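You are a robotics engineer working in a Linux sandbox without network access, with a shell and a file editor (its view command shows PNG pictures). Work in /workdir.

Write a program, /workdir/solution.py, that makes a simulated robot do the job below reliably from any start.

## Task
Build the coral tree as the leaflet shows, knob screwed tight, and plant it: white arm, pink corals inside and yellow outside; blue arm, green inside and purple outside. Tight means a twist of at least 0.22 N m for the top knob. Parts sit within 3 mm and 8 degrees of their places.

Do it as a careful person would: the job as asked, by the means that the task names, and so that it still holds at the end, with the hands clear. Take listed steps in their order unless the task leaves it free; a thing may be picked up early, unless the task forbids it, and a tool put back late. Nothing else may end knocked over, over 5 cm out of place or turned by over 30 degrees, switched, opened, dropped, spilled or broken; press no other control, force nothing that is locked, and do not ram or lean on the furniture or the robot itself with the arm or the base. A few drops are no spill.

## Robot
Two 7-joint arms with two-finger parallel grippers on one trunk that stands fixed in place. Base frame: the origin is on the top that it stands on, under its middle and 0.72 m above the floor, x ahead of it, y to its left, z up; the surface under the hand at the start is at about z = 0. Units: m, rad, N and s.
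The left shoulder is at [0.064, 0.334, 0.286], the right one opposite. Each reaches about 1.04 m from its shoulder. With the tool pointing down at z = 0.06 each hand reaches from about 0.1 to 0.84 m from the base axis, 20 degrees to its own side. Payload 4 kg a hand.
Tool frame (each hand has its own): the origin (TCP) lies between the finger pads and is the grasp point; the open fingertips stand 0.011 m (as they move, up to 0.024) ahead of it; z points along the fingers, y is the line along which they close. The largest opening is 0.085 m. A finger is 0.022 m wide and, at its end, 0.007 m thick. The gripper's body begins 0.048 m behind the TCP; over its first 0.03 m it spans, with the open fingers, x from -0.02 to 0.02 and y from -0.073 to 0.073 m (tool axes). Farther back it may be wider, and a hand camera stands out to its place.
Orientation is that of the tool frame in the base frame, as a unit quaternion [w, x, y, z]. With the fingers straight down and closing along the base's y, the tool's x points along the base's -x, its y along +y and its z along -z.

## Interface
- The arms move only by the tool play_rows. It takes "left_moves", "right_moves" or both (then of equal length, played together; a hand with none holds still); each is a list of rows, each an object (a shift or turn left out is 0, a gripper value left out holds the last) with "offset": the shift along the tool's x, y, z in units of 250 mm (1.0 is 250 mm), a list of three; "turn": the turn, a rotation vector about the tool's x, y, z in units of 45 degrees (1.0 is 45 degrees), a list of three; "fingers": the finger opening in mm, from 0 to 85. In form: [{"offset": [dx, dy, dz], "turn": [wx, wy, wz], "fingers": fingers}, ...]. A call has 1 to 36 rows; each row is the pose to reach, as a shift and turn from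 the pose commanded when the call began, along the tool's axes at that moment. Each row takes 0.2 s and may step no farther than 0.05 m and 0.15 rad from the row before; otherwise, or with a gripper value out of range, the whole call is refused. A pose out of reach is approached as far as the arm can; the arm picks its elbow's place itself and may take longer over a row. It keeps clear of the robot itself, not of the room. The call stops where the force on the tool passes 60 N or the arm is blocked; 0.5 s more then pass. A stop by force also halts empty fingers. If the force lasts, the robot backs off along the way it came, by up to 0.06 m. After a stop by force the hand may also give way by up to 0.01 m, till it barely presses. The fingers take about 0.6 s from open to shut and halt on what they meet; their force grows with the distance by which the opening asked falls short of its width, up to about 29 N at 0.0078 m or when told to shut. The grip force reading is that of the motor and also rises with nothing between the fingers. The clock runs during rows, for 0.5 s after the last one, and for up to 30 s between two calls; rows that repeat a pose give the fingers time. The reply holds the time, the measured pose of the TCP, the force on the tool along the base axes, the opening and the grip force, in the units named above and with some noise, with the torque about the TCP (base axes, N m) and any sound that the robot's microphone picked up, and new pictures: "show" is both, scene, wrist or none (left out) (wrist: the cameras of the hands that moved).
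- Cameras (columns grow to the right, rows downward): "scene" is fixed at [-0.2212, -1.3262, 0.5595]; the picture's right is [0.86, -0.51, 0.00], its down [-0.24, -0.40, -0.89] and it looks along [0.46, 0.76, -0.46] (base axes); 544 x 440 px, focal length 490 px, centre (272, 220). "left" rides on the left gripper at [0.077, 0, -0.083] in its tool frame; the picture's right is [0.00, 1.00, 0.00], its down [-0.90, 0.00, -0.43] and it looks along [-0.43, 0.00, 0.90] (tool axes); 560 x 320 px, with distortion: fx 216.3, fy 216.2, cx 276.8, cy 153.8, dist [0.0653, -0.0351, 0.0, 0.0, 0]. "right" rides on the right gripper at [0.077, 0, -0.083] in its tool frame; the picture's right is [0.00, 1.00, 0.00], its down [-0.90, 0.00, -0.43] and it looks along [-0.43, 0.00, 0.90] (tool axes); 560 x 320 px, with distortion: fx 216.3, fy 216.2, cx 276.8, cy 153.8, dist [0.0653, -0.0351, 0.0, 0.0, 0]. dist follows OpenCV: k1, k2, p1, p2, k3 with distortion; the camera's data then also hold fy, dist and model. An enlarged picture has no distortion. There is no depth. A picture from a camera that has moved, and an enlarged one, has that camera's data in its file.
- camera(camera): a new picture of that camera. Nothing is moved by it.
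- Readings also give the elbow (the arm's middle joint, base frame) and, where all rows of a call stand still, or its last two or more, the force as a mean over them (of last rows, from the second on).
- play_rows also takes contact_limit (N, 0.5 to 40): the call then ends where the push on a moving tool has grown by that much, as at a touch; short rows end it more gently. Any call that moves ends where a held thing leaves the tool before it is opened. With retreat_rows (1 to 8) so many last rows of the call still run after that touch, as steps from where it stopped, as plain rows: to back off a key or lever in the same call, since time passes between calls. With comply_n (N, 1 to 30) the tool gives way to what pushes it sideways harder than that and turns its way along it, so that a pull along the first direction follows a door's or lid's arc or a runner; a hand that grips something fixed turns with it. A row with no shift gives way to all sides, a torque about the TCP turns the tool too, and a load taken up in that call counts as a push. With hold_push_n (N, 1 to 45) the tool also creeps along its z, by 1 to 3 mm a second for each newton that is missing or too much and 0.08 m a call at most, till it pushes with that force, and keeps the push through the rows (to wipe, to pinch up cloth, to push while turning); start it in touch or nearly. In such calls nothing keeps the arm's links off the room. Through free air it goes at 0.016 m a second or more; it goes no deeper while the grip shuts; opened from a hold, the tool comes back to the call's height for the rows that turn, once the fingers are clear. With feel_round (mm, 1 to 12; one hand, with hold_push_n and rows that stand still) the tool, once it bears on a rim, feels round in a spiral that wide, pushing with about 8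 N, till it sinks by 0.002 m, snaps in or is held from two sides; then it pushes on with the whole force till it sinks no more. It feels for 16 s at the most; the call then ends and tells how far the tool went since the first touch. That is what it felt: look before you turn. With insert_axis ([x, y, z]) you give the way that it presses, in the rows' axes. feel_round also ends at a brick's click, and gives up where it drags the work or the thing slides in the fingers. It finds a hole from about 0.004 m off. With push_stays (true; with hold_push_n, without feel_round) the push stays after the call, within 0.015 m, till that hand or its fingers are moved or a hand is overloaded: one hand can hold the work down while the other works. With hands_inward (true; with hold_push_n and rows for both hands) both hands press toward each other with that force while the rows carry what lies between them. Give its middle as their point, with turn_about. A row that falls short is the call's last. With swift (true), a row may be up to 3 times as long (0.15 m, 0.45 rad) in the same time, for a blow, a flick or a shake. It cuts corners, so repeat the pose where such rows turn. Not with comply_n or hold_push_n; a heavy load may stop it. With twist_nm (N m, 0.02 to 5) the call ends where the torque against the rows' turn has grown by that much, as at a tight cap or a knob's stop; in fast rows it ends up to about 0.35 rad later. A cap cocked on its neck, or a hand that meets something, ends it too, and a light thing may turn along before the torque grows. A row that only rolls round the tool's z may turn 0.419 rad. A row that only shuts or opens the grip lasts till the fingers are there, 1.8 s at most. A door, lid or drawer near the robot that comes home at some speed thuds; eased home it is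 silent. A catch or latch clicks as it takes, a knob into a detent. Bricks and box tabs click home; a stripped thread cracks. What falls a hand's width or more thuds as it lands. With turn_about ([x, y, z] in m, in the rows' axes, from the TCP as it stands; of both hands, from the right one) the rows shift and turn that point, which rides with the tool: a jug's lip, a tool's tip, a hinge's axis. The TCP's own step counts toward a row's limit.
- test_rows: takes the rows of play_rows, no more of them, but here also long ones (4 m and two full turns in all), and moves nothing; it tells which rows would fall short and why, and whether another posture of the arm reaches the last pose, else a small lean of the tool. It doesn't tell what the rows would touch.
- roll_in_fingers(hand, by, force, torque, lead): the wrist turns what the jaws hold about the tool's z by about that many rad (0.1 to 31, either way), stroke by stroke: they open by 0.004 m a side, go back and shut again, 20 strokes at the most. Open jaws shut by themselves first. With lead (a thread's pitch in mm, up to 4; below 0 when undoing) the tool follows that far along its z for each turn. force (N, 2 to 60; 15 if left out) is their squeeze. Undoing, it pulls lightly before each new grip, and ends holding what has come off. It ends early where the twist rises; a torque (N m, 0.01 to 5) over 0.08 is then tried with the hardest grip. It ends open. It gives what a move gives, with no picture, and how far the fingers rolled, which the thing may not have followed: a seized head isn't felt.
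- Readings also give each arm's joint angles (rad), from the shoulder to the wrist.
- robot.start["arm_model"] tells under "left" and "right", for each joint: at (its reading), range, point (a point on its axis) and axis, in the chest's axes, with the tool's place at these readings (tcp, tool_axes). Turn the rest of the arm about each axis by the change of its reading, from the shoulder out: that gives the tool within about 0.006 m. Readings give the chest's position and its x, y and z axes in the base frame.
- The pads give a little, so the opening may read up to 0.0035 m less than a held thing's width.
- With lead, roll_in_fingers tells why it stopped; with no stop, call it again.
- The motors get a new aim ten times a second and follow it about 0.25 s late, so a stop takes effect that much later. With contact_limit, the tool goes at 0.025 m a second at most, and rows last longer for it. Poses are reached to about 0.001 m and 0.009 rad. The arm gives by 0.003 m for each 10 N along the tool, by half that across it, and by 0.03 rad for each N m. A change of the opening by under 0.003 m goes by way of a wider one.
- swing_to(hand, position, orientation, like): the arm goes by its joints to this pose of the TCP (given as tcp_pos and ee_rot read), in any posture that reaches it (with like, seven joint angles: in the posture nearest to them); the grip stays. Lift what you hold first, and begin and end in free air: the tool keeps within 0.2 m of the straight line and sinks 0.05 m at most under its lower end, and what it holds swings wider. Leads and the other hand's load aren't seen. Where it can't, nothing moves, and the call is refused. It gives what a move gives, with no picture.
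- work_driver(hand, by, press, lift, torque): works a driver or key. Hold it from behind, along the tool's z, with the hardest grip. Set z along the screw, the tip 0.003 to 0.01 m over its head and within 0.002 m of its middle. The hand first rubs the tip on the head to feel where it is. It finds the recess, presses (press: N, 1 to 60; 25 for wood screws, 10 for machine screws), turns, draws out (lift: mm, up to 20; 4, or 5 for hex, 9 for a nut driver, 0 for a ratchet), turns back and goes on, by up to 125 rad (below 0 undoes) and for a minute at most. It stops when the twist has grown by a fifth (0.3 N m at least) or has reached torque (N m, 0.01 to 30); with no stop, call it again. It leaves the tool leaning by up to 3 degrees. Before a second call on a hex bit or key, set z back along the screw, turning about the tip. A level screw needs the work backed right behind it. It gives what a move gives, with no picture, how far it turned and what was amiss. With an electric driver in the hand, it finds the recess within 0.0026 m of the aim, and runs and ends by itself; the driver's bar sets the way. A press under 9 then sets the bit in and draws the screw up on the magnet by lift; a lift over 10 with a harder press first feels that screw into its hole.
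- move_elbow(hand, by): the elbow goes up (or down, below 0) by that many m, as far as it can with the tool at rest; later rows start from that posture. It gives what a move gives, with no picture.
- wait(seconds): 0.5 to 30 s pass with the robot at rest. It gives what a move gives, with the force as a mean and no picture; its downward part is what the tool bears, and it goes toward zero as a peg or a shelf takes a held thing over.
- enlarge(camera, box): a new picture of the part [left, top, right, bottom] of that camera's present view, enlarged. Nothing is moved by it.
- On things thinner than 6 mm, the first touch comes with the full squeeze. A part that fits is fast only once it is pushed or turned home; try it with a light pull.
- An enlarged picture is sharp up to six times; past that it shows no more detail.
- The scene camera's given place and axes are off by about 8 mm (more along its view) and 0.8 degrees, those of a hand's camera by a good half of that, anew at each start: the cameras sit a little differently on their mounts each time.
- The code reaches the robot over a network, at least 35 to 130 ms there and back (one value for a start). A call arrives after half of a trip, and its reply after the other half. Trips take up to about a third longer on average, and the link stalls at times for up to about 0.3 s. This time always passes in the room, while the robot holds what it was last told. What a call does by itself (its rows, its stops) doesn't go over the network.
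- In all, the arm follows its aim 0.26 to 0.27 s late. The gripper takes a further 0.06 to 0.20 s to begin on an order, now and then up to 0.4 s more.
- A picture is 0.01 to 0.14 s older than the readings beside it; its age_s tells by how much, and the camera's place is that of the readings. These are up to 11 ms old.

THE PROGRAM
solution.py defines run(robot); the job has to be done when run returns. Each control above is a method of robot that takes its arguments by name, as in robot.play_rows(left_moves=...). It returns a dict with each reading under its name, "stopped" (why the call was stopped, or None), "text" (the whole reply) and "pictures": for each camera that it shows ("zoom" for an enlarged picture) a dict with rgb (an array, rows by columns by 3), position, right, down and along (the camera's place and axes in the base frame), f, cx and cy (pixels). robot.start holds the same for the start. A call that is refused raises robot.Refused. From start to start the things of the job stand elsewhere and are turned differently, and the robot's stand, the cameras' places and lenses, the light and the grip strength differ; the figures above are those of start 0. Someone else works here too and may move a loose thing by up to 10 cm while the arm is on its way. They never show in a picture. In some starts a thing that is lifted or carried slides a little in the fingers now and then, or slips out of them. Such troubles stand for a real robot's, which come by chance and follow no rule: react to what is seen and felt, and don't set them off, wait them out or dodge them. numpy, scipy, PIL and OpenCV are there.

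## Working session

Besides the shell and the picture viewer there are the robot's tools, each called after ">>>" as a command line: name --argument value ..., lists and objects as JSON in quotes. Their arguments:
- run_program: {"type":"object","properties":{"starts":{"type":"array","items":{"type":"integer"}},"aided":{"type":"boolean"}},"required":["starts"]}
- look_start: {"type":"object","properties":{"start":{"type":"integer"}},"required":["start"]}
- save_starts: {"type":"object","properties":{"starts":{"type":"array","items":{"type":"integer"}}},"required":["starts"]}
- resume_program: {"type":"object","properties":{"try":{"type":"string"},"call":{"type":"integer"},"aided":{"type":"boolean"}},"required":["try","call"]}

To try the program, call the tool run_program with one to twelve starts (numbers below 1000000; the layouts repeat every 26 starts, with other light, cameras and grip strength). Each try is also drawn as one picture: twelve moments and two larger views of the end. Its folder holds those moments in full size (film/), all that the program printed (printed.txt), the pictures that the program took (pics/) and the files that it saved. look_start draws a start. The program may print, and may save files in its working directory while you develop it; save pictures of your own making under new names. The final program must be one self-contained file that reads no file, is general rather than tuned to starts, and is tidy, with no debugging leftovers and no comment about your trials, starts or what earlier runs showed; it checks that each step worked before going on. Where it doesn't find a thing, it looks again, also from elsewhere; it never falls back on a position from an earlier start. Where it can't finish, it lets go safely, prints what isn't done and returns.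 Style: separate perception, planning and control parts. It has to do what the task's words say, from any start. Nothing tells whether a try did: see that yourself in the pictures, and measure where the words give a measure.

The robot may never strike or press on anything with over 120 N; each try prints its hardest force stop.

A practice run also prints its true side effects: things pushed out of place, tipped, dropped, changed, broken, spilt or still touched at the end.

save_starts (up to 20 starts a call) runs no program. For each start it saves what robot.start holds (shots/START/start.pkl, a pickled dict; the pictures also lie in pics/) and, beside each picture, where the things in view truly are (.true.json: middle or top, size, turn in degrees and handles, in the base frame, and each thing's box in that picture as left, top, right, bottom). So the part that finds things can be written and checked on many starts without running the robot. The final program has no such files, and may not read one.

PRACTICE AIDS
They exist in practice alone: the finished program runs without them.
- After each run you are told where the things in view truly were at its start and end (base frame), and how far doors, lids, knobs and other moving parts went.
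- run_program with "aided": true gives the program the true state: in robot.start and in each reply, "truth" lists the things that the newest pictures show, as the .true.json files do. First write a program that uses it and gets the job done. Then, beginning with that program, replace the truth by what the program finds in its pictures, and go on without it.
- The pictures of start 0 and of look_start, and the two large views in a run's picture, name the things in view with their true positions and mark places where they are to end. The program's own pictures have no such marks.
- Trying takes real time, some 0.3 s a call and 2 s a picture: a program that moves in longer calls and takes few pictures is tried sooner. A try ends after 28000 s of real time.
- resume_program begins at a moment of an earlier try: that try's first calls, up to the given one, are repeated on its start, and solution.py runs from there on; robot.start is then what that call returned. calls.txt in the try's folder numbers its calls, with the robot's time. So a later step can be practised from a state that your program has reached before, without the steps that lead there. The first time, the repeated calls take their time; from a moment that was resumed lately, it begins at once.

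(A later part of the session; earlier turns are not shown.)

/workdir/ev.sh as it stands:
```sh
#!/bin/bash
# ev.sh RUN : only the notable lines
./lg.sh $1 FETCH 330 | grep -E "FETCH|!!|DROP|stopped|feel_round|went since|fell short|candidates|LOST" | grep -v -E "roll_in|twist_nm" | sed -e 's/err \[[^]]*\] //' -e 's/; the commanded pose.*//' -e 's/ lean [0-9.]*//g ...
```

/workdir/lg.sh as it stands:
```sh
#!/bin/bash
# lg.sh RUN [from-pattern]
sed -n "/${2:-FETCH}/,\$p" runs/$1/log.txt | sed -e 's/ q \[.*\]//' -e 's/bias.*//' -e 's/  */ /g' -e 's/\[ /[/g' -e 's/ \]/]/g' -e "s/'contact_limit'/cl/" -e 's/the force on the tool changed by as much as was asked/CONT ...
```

>>> run_program --starts '[148,108,109,111,119,120,112,115,106,107]'

```text
start 148: the program ran to its end; ended at 1130 s after 442 calls; force stops 0; side effects: none; picture: runs/027_start148/film.png
truly, at the start (base frame, m): ballast weight middle [0.178, -0.319, 0.008], turned -79.0 degrees; ballast weight middle [0.426, -0.303, 0.008], turned -103.0 degrees; long collar middle [0.17, -0.722, 0.025], turned -116.0 degrees; white arm middle [0.306, -0.935, 0.006], turned -1.0 degrees; long collar middle [0.164, -0.604, 0.025], turned -118.0 degrees; blue arm middle [0.282, -0.843, 0.006], turned 6.0 degrees; short collar middle [0.329, -0.777, 0.013], turned -86.0 degrees; number tag middle [0.4, -0.747, 0.004], turned -84.0 degrees; pink coral middle [0.148, -0.244, 0.033], turned -84.0 degrees; pink coral middle [0.249, -0.177, 0.033], turned -34.0 degrees; yellow coral middle [0.303, -0.171, 0.041], turned -84.0 degrees; yellow coral middle [0.201, -0.238, 0.041], turned -34.0 degrees; green coral middle [0.142, -0.188, 0.029], turned -84.0 degrees; green coral middle [0.255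, -0.232, 0.029], turned -34.0 degrees; purple coral middle [0.195, -0.183, 0.037], turned -84.0 degrees; purple coral middle [0.309, -0.227, 0.037], turned -34.0 degrees
truly, at the end (base frame, m): ballast weight middle [0.29, -0.447, 0.02], turned 90.0 degrees; ballast weight middle [0.289, -0.592, 0.02], turned 90.0 degrees; long collar middle [0.29, -0.519, 0.037], turned -90.0 degrees; white arm middle [0.291, -0.52, 0.068], turned 90.0 degrees; long collar middle [0.29, -0.52, 0.099], turned -90.0 degrees; blue arm middle [0.291, -0.519, 0.13], turned 180.0 degrees; short collar middle [0.29, -0.52, 0.148], turned -90.0 degrees; number tag middle [0.29, -0.52, 0.165], turned -90.0 degrees; pink coral middle [0.291, -0.44, 0.083], turned 0.0 degrees; pink coral middle [0.291, -0.6, 0.083], turned -116.0 degrees; yellow coral middle [0.29, -0.65, 0.09], turned 120.0 degrees; yellow coral middle [0.291, -0.39, 0.091], turned 135.0 degrees; green coral middle [0.23, -0.519, 0.141], turned 118.0 degrees; green coral middle [0.351, -0.52, 0.141], turned -60.0 degrees; purple coral middle [0.18, -0.519, 0.148], turned 113.0 degrees; purple coral middle [0.401, -0.521, 0.148], turned -60.0 degrees
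The coral tree is built, tight and planted.
sim 1130 s, real 1146 s, 442 calls, 76 pictures

start 108: the program ran to its end; ended at 1102 s after 439 calls; force stops 0; side effects: none; picture: runs/027_start108/film.png
truly, at the start (base frame, m): ballast weight middle [0.104, -0.035, 0.008], turned -111.0 degrees; ballast weight middle [0.417, 0.076, 0.008], turned -125.0 degrees; long collar middle [0.175, -0.34, 0.025], turned -116.0 degrees; white arm middle [0.235, -0.52, 0.006], turned 9.0 degrees; blue arm middle [0.335, -0.403, 0.006], turned 1.0 degrees; short collar middle [0.297, -0.29, 0.013], turned -103.0 degrees; number tag middle [0.406, -0.301, 0.004], turned -84.0 degrees; pink coral middle [0.209, 0.196, 0.033], turned -103.0 degrees; pink coral middle [0.326, 0.227, 0.033], turned -53.0 degrees; yellow coral middle [0.379, 0.215, 0.041], turned -103.0 degrees; yellow coral middle [0.261, 0.184, 0.041], turned -53.0 degrees; green coral middle [0.221, 0.251, 0.029], turned -103.0 degrees; green coral middle [0.314, 0.173, 0.029], turned -53.0 degrees; purple coral middle [0.274, 0.239, 0.037], turned -103.0 degrees; purple coral middle [0.367, 0.16, 0.037], turned -53.0 degrees; top knob middle [0.401, -0.028, 0.018], turned -69.0 degrees
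truly, at the end (base frame, m): ballast weight middle [0.29, -0.048, 0.02], turned -90.0 degrees; ballast weight middle [0.291, -0.192, 0.02], turned -90.0 degrees; long collar middle [0.29, -0.119, 0.099], turned -90.0 degrees; white arm middle [0.29, -0.119, 0.068], turned 90.0 degrees; blue arm middle [0.29, -0.119, 0.13], turned 0.0 degrees; short collar middle [0.29, -0.119, 0.148], turned 180.0 degrees; number tag middle [0.291, -0.12, 0.165], turned -90.0 degrees; pink coral middle [0.29, -0.2, 0.083], turned -17.0 degrees; pink coral middle [0.291, -0.04, 0.083], turned 28.0 degrees; yellow coral middle [0.288, -0.249, 0.091], turned 119.0 degrees; yellow coral middle [0.291, 0.011, 0.091], turned -179.0 degrees; green coral middle [0.35, -0.12, 0.141], turned -106.0 degrees; green coral middle [0.23, -0.119, 0.141], turned -45.0 degrees; purple coral middle [0.4, -0.121, 0.148], turned -121.0 degrees; purple coral middle [0.18, -0.119, 0.148], turned -53.0 degrees; top knob middle [0.29, -0.12, 0.186], turned -75.0 degrees
Trying again, as the ballast weight is not between the fingers.
The coral tree is built, tight and planted.
sim 1102 s, real 1062 s, 439 calls, 76 pictures

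start 109: the program ran to its end; ended at 1036 s after 414 calls; force stops 0; side effects: none; picture: runs/027_start109/film.png
truly, at the start (base frame, m): ballast weight middle [0.194, -0.264, 0.008], turned -71.0 degrees; ballast weight middle [0.406, -0.348, 0.008], turned -104.0 degrees; long collar middle [0.142, -0.671, 0.025], turned -117.0 degrees; white arm middle [0.296, -0.912, 0.006], turned 16.0 degrees; long collar middle [0.214, -0.711, 0.025], turned -109.0 degrees; blue arm middle [0.278, -0.802, 0.006], turned -2.0 degrees; short collar middle [0.296, -0.721, 0.013], turned -109.0 degrees; number tag middle [0.385, -0.735, 0.004], turned -73.0 degrees; pink coral middle [0.305, -0.212, 0.033], turned -96.0 degrees; pink coral middle [0.418, -0.168, 0.033], turned -46.0 degrees; yellow coral middle [0.472, -0.174, 0.041], turned -96.0 degrees; yellow coral middle [0.358, -0.218, 0.041], turned -46.0 degrees; green coral middle [0.311, -0.156, 0.029], turned -96.0 degrees; green coral middle [0.412, -0.224, 0.029], turned -46.0 degrees; purple coral middle [0.364, -0.162, 0.037], turned -96.0 degrees; purple coral middle [0.466, -0.23, 0.037], turned -46.0 degrees
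truly, at the end (base frame, m): ballast weight middle [0.29, -0.448, 0.02], turned -90.0 degrees; ballast weight middle [0.29, -0.592, 0.02], turned -90.0 degrees; long collar middle [0.29, -0.52, 0.099], turned -91.0 degrees; white arm middle [0.29, -0.52, 0.068], turned 90.0 degrees; long collar middle [0.29, -0.519, 0.037], turned -90.0 degrees; blue arm middle [0.29, -0.519, 0.13], turned 180.0 degrees; short collar middle [0.29, -0.519, 0.148], turned -91.0 degrees; number tag middle [0.291, -0.519, 0.165], turned -91.0 degrees; pink coral middle [0.289, -0.599, 0.083], turned -165.0 degrees; pink coral middle [0.29, -0.439, 0.083], turned 13.0 degrees; yellow coral middle [0.289, -0.649, 0.091], turned 120.0 degrees; yellow coral middle [0.29, -0.39, 0.091], turned -74.0 degrees; green coral middle [0.231, -0.519, 0.141], turned -105.0 degrees; green coral middle [0.35, -0.52, 0.141], turned -44.0 degrees; purple coral middle [0.18, -0.519, 0.148], turned -166.0 degrees; purple coral middle [0.399, -0.521, 0.148], turned -105.0 degrees
The coral tree is built, tight and planted.
sim 1036 s, real 1021 s, 411 calls, 67 pictures

start 111: the program ran to its end; ended at 1284 s after 486 calls; force stops 0; side effects: none; picture: runs/027_start111/film.png
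truly, at the start (base frame, m): ballast weight middle [0.17, -0.36, 0.008], turned -118.0 degrees; ballast weight middle [0.415, -0.424, 0.008], turned -83.0 degrees; long collar middle [0.178, -0.612, 0.025], turned -116.0 degrees; white arm middle [0.246, -0.893, 0.006], turned 7.0 degrees; long collar middle [0.29, -0.663, 0.025], turned -102.0 degrees; blue arm middle [0.369, -0.807, 0.006], turned 1.0 degrees; short collar middle [0.231, -0.696, 0.013], turned -105.0 degrees; number tag middle [0.398, -0.68, 0.004], turned -81.0 degrees; pink coral middle [0.208, -0.203, 0.033], turned -88.0 degrees; pink coral middle [0.313, -0.142, 0.033], turned -38.0 degrees; yellow coral middle [0.367, -0.14, 0.041], turned -88.0 degrees; yellow coral middle [0.262, -0.2, 0.041], turned -38.0 degrees; green coral middle [0.205, -0.147, 0.029], turned -88.0 degrees; green coral middle [0.316, -0.198, 0.029], turned -38.0 degrees; purple coral middle [0.259, -0.145, 0.037], turned -88.0 degrees; purple coral middle [0.37, -0.196, 0.037], turned -38.0 degrees
truly, at the end (base frame, m): ballast weight middle [0.29, -0.448, 0.02], turned 90.0 degrees; ballast weight middle [0.29, -0.591, 0.02], turned 90.0 degrees; long collar middle [0.289, -0.519, 0.037], turned 0.0 degrees; white arm middle [0.29, -0.52, 0.068], turned -90.0 degrees; long collar middle [0.29, -0.519, 0.099], turned -91.0 degrees; blue arm middle [0.29, -0.52, 0.13], turned -1.0 degrees; short collar middle [0.29, -0.519, 0.148], turned -91.0 degrees; number tag middle [0.29, -0.519, 0.165], turned -90.0 degrees; pink coral middle [0.29, -0.6, 0.083], turned 169.0 degrees; pink coral middle [0.291, -0.439, 0.083], turned 19.0 degrees; yellow coral middle [0.291, -0.39, 0.091], turned -105.0 degrees; yellow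 coral middle [0.289, -0.649, 0.091], turned 152.0 degrees; green coral middle [0.35, -0.52, 0.141], turned -105.0 degrees; green coral middle [0.23, -0.519, 0.141], turned -42.0 degrees; purple coral middle [0.401, -0.521, 0.148], turned -106.0 degrees; purple coral middle [0.18, -0.52, 0.148], turned -103.0 degrees
Trying again, as the white arm has slipped out of the fingers.
Trying again, as the blue arm has slipped out of the fingers.
The coral tree is built, tight and planted.
sim 1283 s, real 1197 s, 486 calls, 94 pictures

start 119: the program ran to its end; ended at 1055 s after 435 calls; force stops 0; side effects: none; picture: runs/027_start119/film.png
truly, at the start (base frame, m): ballast weight middle [0.207, -0.328, 0.008], turned -104.0 degrees; ballast weight middle [0.41, -0.384, 0.008], turned -123.0 degrees; long collar middle [0.227, -0.671, 0.025], turned -93.0 degrees; white arm middle [0.369, -0.916, 0.006], turned -9.0 degrees; long collar middle [0.326, -0.675, 0.025], turned -84.0 degrees; blue arm middle [0.303, -0.811, 0.006], turned -9.0 degrees; short collar middle [0.307, -0.725, 0.013], turned -94.0 degrees; number tag middle [0.422, -0.71, 0.004], turned -77.0 degrees; pink coral middle [0.293, -0.17, 0.033], turned -101.0 degrees; pink coral middle [0.41, -0.136, 0.033], turned -51.0 degrees; yellow coral middle [0.463, -0.147, 0.041], turned -101.0 degrees; yellow coral middle [0.346, -0.181, 0.041], turned -51.0 degrees; green coral middle [0.304, -0.115, 0.029], turned -101.0 degrees; green coral middle [0.399, -0.191, 0.029], turned -51.0 degrees; purple coral middle [0.357, -0.126, 0.037], turned -101.0 degrees; purple coral middle [0.452, -0.202, 0.037], turned -51.0 degrees
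truly, at the end (base frame, m): ballast weight middle [0.29, -0.446, 0.02], turned 89.0 degrees; ballast weight middle [0.286, -0.591, 0.02], turned -91.0 degrees; long collar middle [0.288, -0.519, 0.037], turned 89.0 degrees; white arm middle [0.289, -0.518, 0.068], turned 89.0 degrees; long collar middle [0.288, -0.518, 0.099], turned -91.0 degrees; blue arm middle [0.289, -0.518, 0.13], turned -1.0 degrees; short collar middle [0.289, -0.518, 0.148], turned -91.0 degrees; number tag middle [0.288, -0.519, 0.165], turned -92.0 degrees; pink coral middle [0.29, -0.438, 0.083], turned -31.0 degrees; pink coral middle [0.287, -0.598, 0.083], turned -138.0 degrees; yellow coral middle [0.291, -0.388, 0.09], turned -136.0 degrees; yellow coral middle [0.286, -0.648, 0.091], turned 164.0 degrees; green coral middle [0.228, -0.517, 0.141], turned 104.0 degrees; green coral middle [0.349, -0.52, 0.141], turned -46.0 degrees; purple coral middle [0.179, -0.515, 0.148], turned 179.0 degrees; purple coral middle [0.398, -0.521, 0.148], turned -106.0 degrees
The coral tree is built, tight and planted.
sim 1055 s, real 1046 s, 434 calls, 71 pictures

start 120: the program ran to its end; ended at 1263 s after 479 calls; force stops 0; side effects: none; picture: runs/027_start120/film.png
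truly, at the start (base frame, m): ballast weight middle [0.169, -0.364, 0.008], turned -80.0 degrees; ballast weight middle [0.403, -0.339, 0.008], turned -99.0 degrees; long collar middle [0.187, -0.726, 0.025], turned -102.0 degrees; white arm middle [0.34, -0.886, 0.006], turned -8.0 degrees; long collar middle [0.276, -0.692, 0.025], turned -69.0 degrees; blue arm middle [0.211, -0.797, 0.006], turned -3.0 degrees; short collar middle [0.337, -0.669, 0.013], turned -101.0 degrees; number tag middle [0.438, -0.686, 0.004], turned -88.0 degrees; pink coral middle [0.189, -0.204, 0.033], turned -96.0 degrees; pink coral middle [0.303, -0.161, 0.033], turned -46.0 degrees; yellow coral middle [0.356, -0.167, 0.041], turned -96.0 degrees; yellow coral middle [0.243, -0.211, 0.041], turned -46.0 degrees; green coral middle [0.196, -0.149, 0.029], turned -96.0 degrees; green coral middle [0.297, -0.216, 0.029], turned -46.0 degrees; purple coral middle [0.249, -0.155, 0.037], turned -96.0 degrees; purple coral middle [0.351, -0.223, 0.037], turned -46.0 degrees
truly, at the end (base frame, m): ballast weight middle [0.291, -0.448, 0.02], turned -90.0 degrees; ballast weight middle [0.289, -0.591, 0.02], turned -91.0 degrees; long collar middle [0.29, -0.519, 0.099], turned -90.0 degrees; white arm middle [0.29, -0.52, 0.068], turned 89.0 degrees; long collar middle [0.29, -0.519, 0.037], turned -90.0 degrees; blue arm middle [0.291, -0.52, 0.13], turned 0.0 degrees; short collar middle [0.291, -0.519, 0.148], turned -90.0 degrees; number tag middle [0.291, -0.519, 0.165], turned -1.0 degrees; pink coral middle [0.289, -0.6, 0.083], turned 178.0 degrees; pink coral middle [0.291, -0.44, 0.083], turned 14.0 degrees; yellow coral middle [0.29, -0.39, 0.091], turned -93.0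 degrees; yellow coral middle [0.289, -0.65, 0.091], turned 149.0 degrees; green coral middle [0.231, -0.519, 0.141], turned 119.0 degrees; green coral middle [0.351, -0.52, 0.141], turned -46.0 degrees; purple coral middle [0.181, -0.518, 0.148], turned 117.0 degrees; purple coral middle [0.4, -0.521, 0.148], turned -116.0 degrees
Trying again, as the number tag has slipped out of the fingers.
Trying again, as the number tag is not where it was.
The coral tree is built, tight and planted.
sim 1263 s, real 1197 s, 479 calls, 85 pictures

start 112: the program ran to its end; ended at 1284 s after 508 calls; force stops 0; side effects: none; picture: runs/027_start112/film.png
truly, at the start (base frame, m): ballast weight middle [0.068, 0.134, 0.008], turned -72.0 degrees; ballast weight middle [0.352, 0.199, 0.008], turned -114.0 degrees; long collar middle [0.046, -0.149, 0.025], turned -62.0 degrees; white arm middle [0.336, -0.348, 0.006], turned 3.0 degrees; long collar middle [0.137, -0.056, 0.025], turned -85.0 degrees; blue arm middle [0.272, -0.273, 0.006], turned 5.0 degrees; short collar middle [0.252, -0.128, 0.013], turned -120.0 degrees; number tag middle [0.325, -0.165, 0.004], turned -88.0 degrees; pink coral middle [0.179, 0.334, 0.033], turned -77.0 degrees; pink coral middle [0.271, 0.413, 0.033], turned -27.0 degrees; yellow coral middle [0.324, 0.425, 0.041], turned -77.0 degrees; yellow coral middle [0.231, 0.346, 0.041], turned -27.0 degrees; green coral middle [0.166, 0.389, 0.029], turned -77.0 degrees; green coral middle [0.284, 0.359, 0.029], turned -27.0 degrees; purple coral middle [0.219, 0.401, 0.037], turned -77.0 degrees; purple coral middle [0.337, 0.371, 0.037], turned -27.0 degrees
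truly, at the end (base frame, m): ballast weight middle [0.239, 0.102, 0.02], turned -90.0 degrees; ballast weight middle [0.239, -0.042, 0.02], turned -90.0 degrees; long collar middle [0.239, 0.031, 0.099], turned -90.0 degrees; white arm middle [0.24, 0.03, 0.068], turned 90.0 degrees; long collar middle [0.24, 0.031, 0.037], turned -90.0 degrees; blue arm middle [0.239, 0.03, 0.13], turned 0.0 degrees; short collar middle [0.24, 0.031, 0.148], turned 180.0 degrees; number tag middle [0.239, 0.031, 0.165], turned -90.0 degrees; pink coral middle [0.24, 0.111, 0.083], turned -15.0 degrees; pink coral middle [0.24, -0.05, 0.083], turned -116.0 degrees; yellow coral middle [0.239, 0.16, 0.091], turned 60.0 degrees; yellow coral middle [0.239, -0.1, 0.091], turned 36.0 degrees; green coral middle [0.299, 0.03, 0.141], turned -15.0 degrees; green coral middle [0.179, 0.031, 0.141], turned -29.0 degrees; purple coral middle [0.129, 0.03, 0.148], turned -55.0 degrees; purple coral middle [0.349, 0.031, 0.148], turned 82.0 degrees
Trying again, as the top knob has slipped out of the fingers.
The coral tree is built, tight and planted.
sim 1284 s, real 1303 s, 508 calls, 84 pictures

start 115: the program ran to its end; ended at 1197 s after 460 calls; force stops 0; side effects: none; picture: runs/027_start115/film.png
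truly, at the start (base frame, m): ballast weight middle [0.122, -0.053, 0.008], turned -84.0 degrees; ballast weight middle [0.431, 0.069, 0.008], turned -89.0 degrees; long collar middle [0.08, -0.213, 0.025], turned -59.0 degrees; white arm middle [0.376, -0.525, 0.006], turned 0.0 degrees; long collar middle [0.172, -0.286, 0.025], turned -69.0 degrees; blue arm middle [0.244, -0.435, 0.006], turned -5.0 degrees; short collar middle [0.23, -0.299, 0.013], turned -58.0 degrees; number tag middle [0.298, -0.338, 0.004], turned -96.0 degrees; pink coral middle [0.247, 0.18, 0.033], turned -86.0 degrees; pink coral middle [0.351, 0.243, 0.033], turned -36.0 degrees; yellow coral middle [0.405, 0.247, 0.041], turned -86.0 degrees; yellow coral middle [0.301, 0.184, 0.041], turned -36.0 degrees; green coral middle [0.243, 0.236, 0.029], turned -86.0 degrees; green coral middle [0.355, 0.188, 0.029], turned -36.0 degrees; purple coral middle [0.297, 0.239, 0.037], turned -86.0 degrees; purple coral middle [0.409, 0.191, 0.037], turned -36.0 degrees
truly, at the end (base frame, m): ballast weight middle [0.293, -0.196, 0.02], turned -90.0 degrees; ballast weight middle [0.293, -0.051, 0.02], turned 89.0 degrees; long collar middle [0.293, -0.123, 0.099], turned -90.0 degrees; white arm middle [0.293, -0.123, 0.068], turned 89.0 degrees; long collar middle [0.293, -0.123, 0.037], turned -1.0 degrees; blue arm middle [0.293, -0.123, 0.13], turned 0.0 degrees; short collar middle [0.293, -0.124, 0.148], turned -91.0 degrees; number tag middle [0.293, -0.123, 0.165], turned -91.0 degrees; pink coral middle [0.294, -0.043, 0.083], turned -16.0 degrees; pink coral middle [0.292, -0.202, 0.083], turned -116.0 degrees; yellow coral middle [0.291, -0.253, 0.091], turned 121.0 degrees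; yellow coral middle [0.294, 0.007, 0.091], turned 151.0 degrees; green coral middle [0.232, -0.123, 0.141], turned 75.0 degrees; green coral middle [0.353, -0.122, 0.141], turned -44.0 degrees; purple coral middle [0.182, -0.123, 0.148], turned 135.0 degrees; purple coral middle [0.404, -0.123, 0.148], turned -74.0 degrees
The coral tree is built, tight and planted.
sim 1196 s, real 1182 s, 460 calls, 81 pictures

start 106: the program ran to its end; ended at 1041 s after 425 calls; force stops 0; side effects: none; picture: runs/027_start106/film.png
truly, at the start (base frame, m): ballast weight middle [0.181, -0.317, 0.008], turned -104.0 degrees; ballast weight middle [0.386, -0.352, 0.008], turned -96.0 degrees; long collar middle [0.098, -0.664, 0.025], turned -80.0 degrees; white arm middle [0.278, -0.884, 0.006], turned -2.0 degrees; long collar middle [0.199, -0.687, 0.025], turned -88.0 degrees; blue arm middle [0.338, -0.795, 0.006], turned 2.0 degrees; short collar middle [0.309, -0.731, 0.013], turned -124.0 degrees; number tag middle [0.391, -0.729, 0.004], turned -86.0 degrees; pink coral middle [0.21, -0.2, 0.033], turned -99.0 degrees; pink coral middle [0.326, -0.162, 0.033], turned -49.0 degrees; yellow coral middle [0.379, -0.171, 0.041], turned -99.0 degrees; yellow coral middle [0.263, -0.209, 0.041], turned -49.0 degrees; green coral middle [0.219, -0.144, 0.029], turned -99.0 degrees; green coral middle [0.316, -0.217, 0.029], turned -49.0 degrees; purple coral middle [0.272, -0.154, 0.037], turned -99.0 degrees; purple coral middle [0.37, -0.226, 0.037], turned -49.0 degrees
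truly, at the end (base frame, m): ballast weight middle [0.291, -0.447, 0.02], turned 90.0 degrees; ballast weight middle [0.291, -0.592, 0.02], turned -90.0 degrees; long collar middle [0.291, -0.519, 0.099], turned -90.0 degrees; white arm middle [0.291, -0.52, 0.068], turned 90.0 degrees; long collar middle [0.291, -0.52, 0.037], turned -180.0 degrees; blue arm middle [0.291, -0.52, 0.13], turned 0.0 degrees; short collar middle [0.291, -0.52, 0.148], turned -90.0 degrees; number tag middle [0.291, -0.52, 0.165], turned -91.0 degrees; pink coral middle [0.291, -0.44, 0.083], turned -29.0 degrees; pink coral middle [0.291, -0.599, 0.083], turned -134.0 degrees; yellow coral middle [0.291, -0.649, 0.091], turned 105.0 degrees; yellow coral middle [0.291, -0.389, 0.091], turned -74.0 degrees; green coral middle [0.35, -0.519, 0.141], turned -104.0 degrees; green coral middle [0.231, -0.52, 0.141], turned -44.0 degrees; purple coral middle [0.4, -0.52, 0.148], turned -180.0 degrees; purple coral middle [0.18, -0.521, 0.148], turned -113.0 degrees
The coral tree is built, tight and planted.
sim 1041 s, real 1007 s, 424 calls, 72 pictures

start 107: the program ran to its end; ended at 930 s after 386 calls; force stops 0; side effects: none; picture: runs/027_start107/film.png
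truly, at the start (base frame, m): ballast weight middle [0.108, 0.061, 0.008], turned -117.0 degrees; ballast weight middle [0.415, 0.061, 0.008], turned -117.0 degrees; long collar middle [0.146, -0.329, 0.025], turned -69.0 degrees; white arm middle [0.312, -0.529, 0.006], turned 11.0 degrees; long collar middle [0.131, -0.197, 0.025], turned -87.0 degrees; blue arm middle [0.321, -0.422, 0.006], turned 0.0 degrees; short collar middle [0.341, -0.318, 0.013], turned -67.0 degrees; number tag middle [0.403, -0.213, 0.004], turned -81.0 degrees; pink coral middle [0.287, 0.199, 0.033], turned -103.0 degrees; pink coral middle [0.405, 0.229, 0.033], turned -53.0 degrees; yellow coral middle [0.457, 0.216, 0.041], turned -103.0 degrees; yellow coral middle [0.339, 0.186, 0.041], turned -53.0 degrees; green coral middle [0.299, 0.254, 0.029], turned -103.0 degrees; green coral middle [0.392, 0.174, 0.029], turned -53.0 degrees; purple coral middle [0.352, 0.241, 0.037], turned -103.0 degrees; purple coral middle [0.445, 0.162, 0.037], turned -53.0 degrees
truly, at the end (base frame, m): ballast weight middle [0.291, -0.048, 0.02], turned -90.0 degrees; ballast weight middle [0.29, -0.192, 0.02], turned -90.0 degrees; white arm middle [0.291, -0.12, 0.068], turned 90.0 degrees; long collar middle [0.29, -0.12, 0.099], turned -90.0 degrees; blue arm middle [0.291, -0.12, 0.13], turned 0.0 degrees; short collar middle [0.291, -0.12, 0.148], turned 0.0 degrees; number tag middle [0.291, -0.12, 0.165], turned -90.0 degrees; pink coral middle [0.291, -0.201, 0.083], turned -17.0 degrees; pink coral middle [0.291, -0.04, 0.083], turned 30.0 degrees; yellow coral middle [0.29, -0.25, 0.09], turned 120.0 degrees; yellow coral middle [0.292, 0.01, 0.091], turned -158.0 degrees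; green coral middle [0.352, -0.121, 0.141], turned -90.0 degrees; green coral middle [0.231, -0.12, 0.141], turned -43.0 degrees; purple coral middle [0.401, -0.121, 0.148], turned -116.0 degrees; purple coral middle [0.181, -0.12, 0.148], turned -61.0 degrees; top knob middle [0.291, -0.12, 0.186], turned -139.0 degrees
The coral tree is built, tight and planted.
sim 930 s, real 956 s, 386 calls, 63 pictures
```

View /workdir/runs/027_start115/film.png

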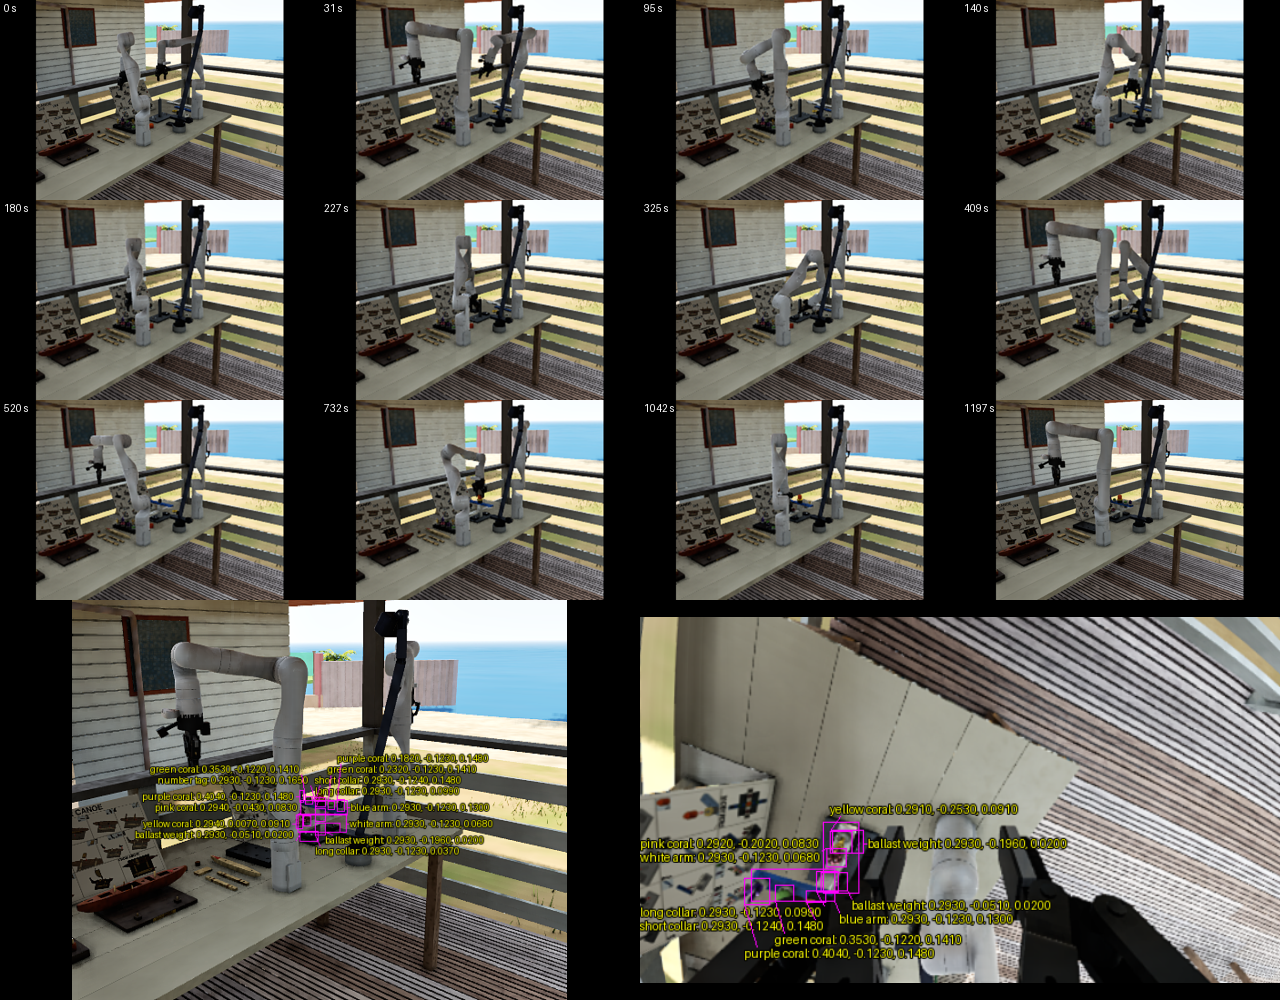

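```bash
cd /workdir; for s in 148 108 109 111 119 120 112 115 106 107; do echo == $s; ./ev.sh 027_start$s 150 | awk '/FETCH/{f=$0; next} {if(f){print f; f=""} print}' | grep -v "feel_round" | sed -e 's/ F \[.*op/ op/' -e 's/stopped in row.*): //' ; done | cut -c1-140
```

```text
== 148
 120.8 FETCH ballast weight right tilt -45 off 16 gap 8 from [177.8 -318.8 0.] yaw 10.8 to [480. -256.8 0.] yaw 150.0
 161.3 LOST ballast weight
 161.3 candidates ballast weight 0.0s []
 167.5 candidates ballast weight 1.3s [(0.88, '[486.4 -265.8 0.] yaw 125.4'), (0.32, '[321.8 -222.9 22.] yaw 96.3'), (0.25, '[353.4 226.5 0.
 184.2 candidates ballast weight 5.6s [(0.7, '[487.5 -265.6 0.] yaw 125.4')]
 460.6 FETCH top knob right tilt -0 off 0 gap 11 from [349.4 -315.2 0.] yaw 13.5 to [290.1 -519.8 174.] yaw -30.1
 671.0 text: ['fingers rolled: 11.886', 'strokes: 6', 'stopped: the twist at the wrist rose to the torque asked for']
 715.7 FETCH pink coral right tilt -12 off 2 gap 11 from [247.8 -177.1 22.] yaw 5.5 to [289.4 -599.5 74.] yaw -75.3
 745.7 play 4 {cl: 8} #272 r [291. -603.2 117.9] yaw -75.3 opped in row 4 (right hand): CONTACT
 750.4 text: ['the right tool went since the first touch: [0.0003, 0.0026, -0.0179]']
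 986.5 FETCH green coral right tilt -22 off 3 gap 11 from [140.2 -187.4 22.] yaw 5.5 to [231.1 -519.3 136.] yaw -150.3
1012.0 play 4 {cl: 8} #393 r [228.3 -520. 180.2] yaw -150.5 opped in row 4 (right hand): CONTACT
1017.7 text: ['the right tool went since the first touch: [0.0032, 0.0013, -0.0179]']
== 108
 161.4 FETCH ballast weight left tilt 22 off -4 gap 11 from [103.2 -34.4 0.] yaw 159.6 to [220. 78.7 0.] yaw 165.0
 184.7 !! fetch Mishap('the ballast weight is not between the fingers')
 198.2 LOST ballast weight
 198.2 candidates ballast weight 0.0s []
 201.5 candidates ballast weight 3.2s [(0.88, '[138.4 59.2 0.] yaw 162.7'), (0.35, '[290.1 -138.8 12.] yaw 89.5'), (0.3, '[355.8 149.9 22.] 
 225.7 candidates ballast weight 4.9s [(0.64, '[138.8 59.1 0.] yaw 162.7')]
 546.3 FETCH top knob right tilt -0 off -0 gap 11 from [401.9 -27.5 0.] yaw -34.4 to [290.9 -119.9 174.] yaw -29.9
 573.6 play 6 {cl: 8} #269 r [290.5 -119.8 206.] yaw 59.9 opped in row 6 (right hand): CONTACT
 762.6 text: ['fingers rolled: 9.652', 'strokes: 6', 'stopped: the twist at the wrist rose to the torque asked for']
 838.5 FETCH pink coral right tilt -12 off -2 gap 11 from [326.2 228.8 22.] yaw 167.6 to [290.2 -39.3 74.] yaw -105.4
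 864.0 play 4 {cl: 8} #318 r [291.2 -37.5 118.3] yaw 74.7 opped in row 4 (right hand): CONTACT
 870.4 text: ['the right tool went since the first touch: [-0.0001, -0.0026, -0.0175]']
== 109
 113.7 FETCH ballast weight left tilt -22 off 0 gap 11 from [193.5 -263.2 0.] yaw 18.7 to [289.9 -447.5 12.] yaw 0.0
 195.7 !! refused: it found no way there; nothing moved
 195.7 !! refused: it found no way there; nothing moved
 205.8 !! refused: it found no way there; nothing moved
 509.9 FETCH top knob right tilt -0 off -0 gap 11 from [140. -631.9 0.] yaw -90.0 to [290.1 -519.7 174.] yaw -60.0
 535.1 play 6 {cl: 8} #243 r [290.3 -519.8 206.5] yaw -29.9 opped in row 6 (right hand): CONTACT
 724.5 text: ['fingers rolled: 9.634', 'strokes: 6', 'stopped: the twist at the wrist rose to the torque asked for']
== 111
 85.1 FETCH ballast weight right tilt -12 off 0 gap 11 from [413.9 -425.5 0.] yaw 7.0 to [290. -593. 12.] yaw 179.8
 124.1 play 6 {cl: 8} #38 r [290.3 -595.6 39.6] yaw -90.5 opped in row 6 (right hand): CONTACT
 163.5 FETCH ballast weight left tilt 30 off -0 gap 11 from [400. -369.1 0.] yaw -90.0 to [290.6 -449. 12.] yaw 179.8
 240.4 play 5 {cl: 8} #91 l [290. -443.7 54.5] yaw -89.9 opped in row 5 (left hand): CONTACT
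 244.0 text: ['the left tool went since the first touch: [-0.001, 0.0008, -0.0201]']
 350.8 FETCH white arm right tilt -22 off -35 gap 11 from [245.1 -892.5 0.] yaw 6.9 to [290.7 -520. 62.] yaw 89.6
 369.4 LOST white arm
 370.6 DROP #153 r [210.6 -898. 107.5] yaw -173.0 op 47.9 None
 370.6 !! play Mishap('the white arm has slipped out of the fingers')
 370.6 !! fetch Mishap('the white arm has slipped out of the fingers')
 370.6 candidates white arm 0.0s []
 375.6 candidates white arm 1.2s [(0.93, '[241.8 -882.4 0.] yaw 172.4')]
 395.5 candidates white arm 2.2s [(0.85, '[240.8 -883.3 0.] yaw 172.5'), (0.43, '[448. -910.6 0.] yaw 172.4'), (0.41, '[398.9 -904. 0.] yaw 
 474.0 FETCH blue arm right tilt -12 off -33 gap 11 from [368.3 -807.5 0.] yaw 0.9 to [290.7 -520. 124.] yaw 179.6
 488.0 LOST blue arm
 489.3 DROP #212 r [335.5 -808.2 46.7] yaw -179.4 op 48.6 None
 489.3 !! play Mishap('the blue arm has slipped out of the fingers')
 489.3 !! fetch Mishap('the blue arm has slipped out of the fingers')
 489.3 candidates blue arm 0.0s []
 497.7 candidates blue arm 1.0s [(0.93, '[368.8 -807.3 0.] yaw 0.8'), (0.36, '[199.2 -809.6 0.] yaw 0.7')]
 513.3 candidates blue arm 2.4s [(0.81, '[369.2 -808.4 0.] yaw 0.6'), (0.47, '[419.2 -807.8 0.] yaw 0.6')]
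 608.6 FETCH top knob right tilt -0 off -0 gap 11 from [332.1 -324.2 0.] yaw -2.3 to [290.1 -520. 174.] yaw -45.5
 815.4 text: ['fingers rolled: 9.233', 'strokes: 5', 'stopped: the twist at the wrist rose to the torque asked for']
 862.5 FETCH pink coral right tilt -12 off 2 gap 11 from [312.9 -142.3 22.] yaw 2.0 to [290.6 -439.7 74.] yaw 59.4
 890.1 play 4 {cl: 8} #325 r [293.4 -435.7 117.6] yaw 59.3 opped in row 4 (right hand): CONTACT
 895.9 text: ['the right tool went since the first touch: [-0.0006, -0.002, -0.0177]']
 918.5 FETCH pink coral right tilt -12 off 2 gap 11 from [207. -202.1 22.] yaw 2.0 to [289.1 -599.8 74.] yaw -90.6
 951.5 play 4 {cl: 8} #348 r [290.2 -605. 117.2] yaw -90.8 opped in row 4 (right hand): CONTACT
 959.2 text: ['the right tool went since the first touch: [0.0001, 0.0047, -0.0173]']
1007.5 FETCH yellow coral right tilt -12 off 0 gap 11 from [261. -200.1 22.] yaw 2.0 to [287.9 -650.9 74.] yaw -165.6
1040.9 play 6 {cl: 8} #389 r [290.2 -653.6 117.8] yaw -75.7 opped in row 3 (right hand): CONTACT
1047.8 text: ['the right tool went since the first touch: [-0.0007, 0.0039, -0.018]']
1064.8 FETCH green coral right tilt -0 off 0 gap 11 from [314.9 -198.2 22.] yaw 2.0 to [230.2 -518.7 136.] yaw -0.9
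1094.5 play 4 {cl: 8} #411 r [232. -520.8 177.9] yaw -1.2 opped in row 4 (right hand): CONTACT
1100.9 text: ['the right tool went since the first touch: [-0.0038, 0.0018, -0.0178]']
1117.2 FETCH green coral right tilt -12 off 2 gap 11 from [205. -146.1 22.] yaw 2.0 to [350.1 -520.3 136.] yaw -15.8
1144.6 play 4 {cl: 8} #432 r [354.3 -522.3 180.] yaw -16.0 opped in row 4 (right hand): CONTACT
1151.8 text: ['the right tool went since the first touch: [-0.0036, 0.0026, -0.0179]']
1200.1 FETCH purple coral right tilt -12 off 2 gap 11 from [259. -144.2 22.] yaw 2.0 to [399. -521.5 136.] yaw -15.7
1227.3 play 4 {cl: 8} #473 r [405.5 -522.6 179.9] yaw -15.8 opped in row 4 (right hand): CONTACT
1233.8 text: ['the right tool went since the first touch: [-0.004, 0.0019, -0.0179]']
== 119
 185.8 FETCH long collar right tilt -48 off -12 gap 11 from [227. -671.6 0.] yaw -2.3 to [289.9 -520.4 12.] yaw 180.0
 210.2 !! refused: it found no way there; nothing moved
 231.6 play 6 {cl: 8} #105 r [301.6 -521.2 63.3] yaw -0.1 opped in row 6 (right hand): CONTACT
 381.6 FETCH short collar right tilt -0 off -0 gap 11 from [307.2 -725.2 0.] yaw -3.9 to [290.2 -520.8 136.] yaw -0.1
 407.8 play 3 {cl: 8} #201 r [289.8 -520.8 186.5] yaw -90.2 opped in row 3 (right hand): CONTACT
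 417.0 text: ['the right tool went since the first touch: [-0.0007, 0.0035, -0.0107]']
 501.8 FETCH top knob right tilt -0 off 0 gap 11 from [360. -297.9 0.] yaw -15.0 to [289.4 -518.6 174.] yaw -60.5
 523.1 play 6 {cl: 8} #261 r [288.5 -518.2 206.7] yaw 179.5 opped in row 6 (right hand): CONTACT
 712.1 text: ['fingers rolled: 11.886', 'strokes: 6', 'stopped: the twist at the wrist rose to the torque asked for']
 801.4 FETCH pink coral right tilt -12 off -2 gap 11 from [409.8 -135.7 22.] yaw 169.1 to [287.2 -598.2 74.] yaw 88.9
 827.0 play 4 {cl: 8} #312 r [286. -601.7 118.3] yaw -90.9 opped in row 4 (right hand): CONTACT
 834.6 text: ['the right tool went since the first touch: [-0.0002, 0.0053, -0.0174]']
1005.0 FETCH purple coral right tilt -0 off -0 gap 11 from [356.8 -125.5 22.] yaw 169.1 to [178.8 -516.4 136.] yaw 88.8
1031.1 play 6 {cl: 8} #426 r [179.6 -515.6 164.2] yaw -16.1 opped in row 6 (right hand): CONTACT
== 120
 153.0 FETCH ballast weight left tilt -22 off -0 gap 11 from [360. -324.8 0.] yaw 135.0 to [290.3 -448.4 12.] yaw 179.9
 288.4 play 6 {cl: 8} #111 l [290.6 -445.5 49.1] yaw 90.0 opped in row 5 (left hand): CONTACT
 296.0 text: ['the left tool went since the first touch: [-0.0011, 0.0046, -0.021]']
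 562.3 FETCH number tag right tilt -0 off 0 gap 11 from [437.8 -686.8 0.] yaw 1.9 to [290.9 -519.3 161.] yaw -0.2
 580.4 text: ['heard: thud', 'stopped (right hand): the held thing left the tool
 580.4 LOST number tag
 581.8 DROP #254 r [335.7 -566.2 222.] yaw 60.2 op 60.9 None
 581.8 !! swing Mishap('the number tag has slipped out of the fingers')
 581.8 !! deliver Mishap('the number tag has slipped out of the fingers')
 598.4 candidates number tag 0.0s []
 600.9 candidates number tag 0.8s [(0.99, '[430.5 -562.9 0.] yaw -9.9')]
 631.1 candidates number tag 1.9s [(0.95, '[430.4 -562.9 0.] yaw -9.9')]
 631.1 FETCH number tag right tilt -30 off -1 gap 7 from [430.4 -562.9 0.] yaw -9.9 to [290.5 -519.6 161.] yaw -0.2
 651.9 !! fetch Mishap('the number tag is not where it was')
 731.1 FETCH top knob right tilt -0 off -0 gap 11 from [380. -324.2 0.] yaw 30.0 to [290.4 -519.4 174.] yaw -15.2
 755.9 play 6 {cl: 8} #313 r [289.9 -519.1 206.2] yaw 30.0 opped in row 6 (right hand): CONTACT
 936.4 text: ['fingers rolled: 8.727', 'strokes: 5', 'stopped: the twist at the wrist rose to the torque asked for']
== 112
 374.4 FETCH top knob right tilt -0 off 0 gap 11 from [232.4 187.9 0.] yaw 28.1 to [360. 126.8 0.] yaw 0.0
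 396.7 LOST top knob
 397.9 DROP #161 r [231.9 185.6 110.8] yaw -61.6 op 48.8 None
 397.9 !! play Mishap('the top knob has slipped out of the fingers')
 397.9 !! fetch Mishap('the top knob has slipped out of the fingers')
 397.9 candidates top knob 0.0s []
 404.2 candidates top knob 1.3s [(0.98, '[247.5 170.7 0.] yaw -4.4')]
 423.8 candidates top knob 0.9s [(0.94, '[247.8 170.9 0.] yaw -11.3')]
 659.0 FETCH top knob left tilt -0 off 0 gap 11 from [360. 126.8 0.] yaw -15.0 to [241. 30.2 174.] yaw -45.1
 851.6 text: ['fingers rolled: 5.603', 'strokes: 4', 'stopped: the twist at the wrist rose to the torque asked for']
 898.8 FETCH pink coral left tilt -12 off 2 gap 11 from [271. 412.9 22.] yaw 12.7 to [240.3 -50.4 74.] yaw -75.3
 930.4 play 4 {cl: 8} #339 l [241.1 -52.7 116.5] yaw -75.6 opped in row 4 (left hand): CONTACT
 935.4 text: ['the left tool went since the first touch: [0.0001, 0.0018, -0.0179]']
== 115
 276.4 FETCH long collar left tilt -48 off 0 gap 11 from [160. -43.8 0.] yaw -60.0 to [290.2 -120.1 12.] yaw 90.1
 307.1 play 19 {cl: 8} #129 l [277.4 -119.7 214.1] yaw -179.9 opped in row 19 (left hand): CONTACT
 582.5 FETCH top knob left tilt -0 off -0 gap 11 from [202.9 84.6 0.] yaw -24.2 to [291.9 -121.9 174.] yaw -30.1
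 607.1 play 6 {cl: 8} #279 l [291. -121.4 206.9] yaw -75.1 opped in row 6 (left hand): CONTACT
 786.6 text: ['fingers rolled: 8.762', 'strokes: 5', 'stopped: the twist at the wrist rose to the torque asked for']
 830.4 FETCH pink coral left tilt -12 off 2 gap 11 from [349.3 244.1 22.] yaw 4.1 to [291.2 -201.6 74.] yaw -75.1
 862.9 play 6 {cl: 8} #311 l [291.5 -203.5 117.7] yaw -75.1 opped in row 4 (left hand): CONTACT
 867.4 text: ['the left tool went since the first touch: [-0.0011, 0.003, -0.0179]']
 891.1 FETCH pink coral left tilt -12 off 2 gap 11 from [245.6 180.6 22.] yaw 4.1 to [291.4 -41.6 74.] yaw 74.9
 919.4 play 4 {cl: 8} #333 l [292. -37. 117.] yaw 74.6 opped in row 4 (left hand): CONTACT
 923.1 text: ['the left tool went since the first touch: [0.0002, -0.0016, -0.0179]']
 943.0 FETCH yellow coral left tilt -0 off 0 gap 11 from [403.2 247.9 22.] yaw 4.1 to [290.8 -251. 74.] yaw -150.1
 971.4 play 6 {cl: 8} #357 l [290.9 -250.7 112.9] yaw -74.9 opped in row 4 (left hand): CONTACT
 990.0 text: ['the left tool went since the first touch: [-0.0003, -0.0004, 0.0]']
 992.9 play 4 #360 l [287.9 -250.1 111.6] yaw -74.8 op 39.0 the arm fell short
== 106
 114.2 FETCH ballast weight left tilt -12 off 2 gap 11 from [180.9 -316.1 0.] yaw -14.7 to [380. -345.8 0.] yaw 150.0
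 174.3 !! refused: it found no way there; nothing moved
 495.1 FETCH top knob right tilt -0 off -0 gap 11 from [140. -625.8 0.] yaw -60.0 to [290.6 -519.5 174.] yaw -30.0
 519.3 play 6 {cl: 8} #251 r [289. -519. 206.5] yaw -15.1 opped in row 6 (right hand): CONTACT
 701.3 text: ['fingers rolled: 9.023', 'strokes: 5', 'stopped: the twist at the wrist rose to the torque asked for']
 907.3 FETCH green coral right tilt -12 off -2 gap 11 from [219.1 -143.3 22.] yaw 170.6 to [351.1 -519. 136.] yaw 165.2
 933.0 play 4 {cl: 8} #374 r [354.2 -519.1 180.] yaw -14.6 opped in row 4 (right hand): CONTACT
 939.5 text: ['the right tool went since the first touch: [-0.003, 0.0012, -0.0179]']
== 107
 377.1 FETCH top knob right tilt -0 off -0 gap 11 from [221.7 32.4 0.] yaw -2.8 to [290.5 -119.6 174.] yaw -30.1
 589.0 text: ['fingers rolled: 11.886', 'strokes: 6', 'stopped: the twist at the wrist rose to the torque asked for']
 779.0 FETCH green coral right tilt -0 off 0 gap 11 from [392.6 176.3 22.] yaw 166.8 to [231. -119.3 136.] yaw 179.8
 802.5 play 4 {cl: 8} #322 r [230.7 -118.9 177.8] yaw 179.7 opped in row 4 (right hand): CONTACT
 807.2 text: ['the right tool went since the first touch: [0.0018, -0.0006, -0.0179]']
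```

```bash
cd /workdir && grep -h twist_nm runs/02[67]*/log.txt | sed -e 's/.* M \[/M [/' -e 's/ q \[[^]]*\]//' | cut -c1-150
```

```text
M [ 0.03 -0.04 -0.09] op 35.5 stopped in row 7 (right hand): the torque grew by the amount asked; the commanded pose is now the measured one
M [ 0.   -0.03  0.04] op 35.9 stopped in row 8 (right hand): the torque grew by the amount asked; the commanded pose is now the measured one
M [ 0.23  0.25 -0.18] op 35.2 stopped in row 7 (right hand): the torque grew by the amount asked; the commanded pose is now the measured one
M [-0.03  0.   -0.01] op 35.2 stopped in row 24 (right hand): the torque grew by the amount asked; the commanded pose is now the measured one
M [-0.14  0.1   0.37] op 35.7 
M [0.01 0.04 0.03] op 35.7 stopped in row 7 (right hand): the torque grew by the amount asked; the commanded pose is now the measured one
M [0.   0.   0.02] op 35.6 stopped in row 7 (right hand): the torque grew by the amount asked; the commanded pose is now the measured one
M [-0.29 -0.02  0.21] op 35.6 stopped in row 7 (right hand): the torque grew by the amount asked; the commanded pose is now the measured one
M [-0.13  0.14  0.04] op 35.4 stopped in row 8 (right hand): the torque grew by the amount asked; the commanded pose is now the measured one
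M [-0.21 -0.03  0.08] op 35.4 stopped in row 7 (right hand): the torque grew by the amount asked; the commanded pose is now the measured one
M [-0.03  0.   -0.02] op 35.3 stopped in row 8 (right hand): the torque grew by the amount asked; the commanded pose is now the measured one
M [ 0.02 -0.02 -0.09] op 35.4 stopped in row 7 (right hand): the torque grew by the amount asked; the commanded pose is now the measured one
M [ 0.2   0.01 -0.11] op 35.2 stopped in row 11 (right hand): the torque grew by the amount asked; the commanded pose is now the measured one
M [ 0.3  -0.18  0.  ] op 35.7 stopped in row 9 (left hand): the torque grew by the amount asked; the commanded pose is now the measured one
M [-0.37  0.18  0.07] op 36.0 stopped in row 9 (left hand): the torque grew by the amount asked; the commanded pose is now the measured one
M [-0.03  0.    0.19] op 35.7 
M [-0.11 -0.17  0.29] op 35.7 stopped in row 18 (right hand): the torque grew by the amount asked; the commanded pose is now the measured one
M [ 0.06 -0.04 -0.03] op 35.6 stopped in row 7 (right hand): the torque grew by the amount asked; the commanded pose is now the measured one
M [ 0.21  0.33 -0.12] op 35.7 stopped in row 8 (right hand): the torque grew by the amount asked; the commanded pose is now the measured one
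```

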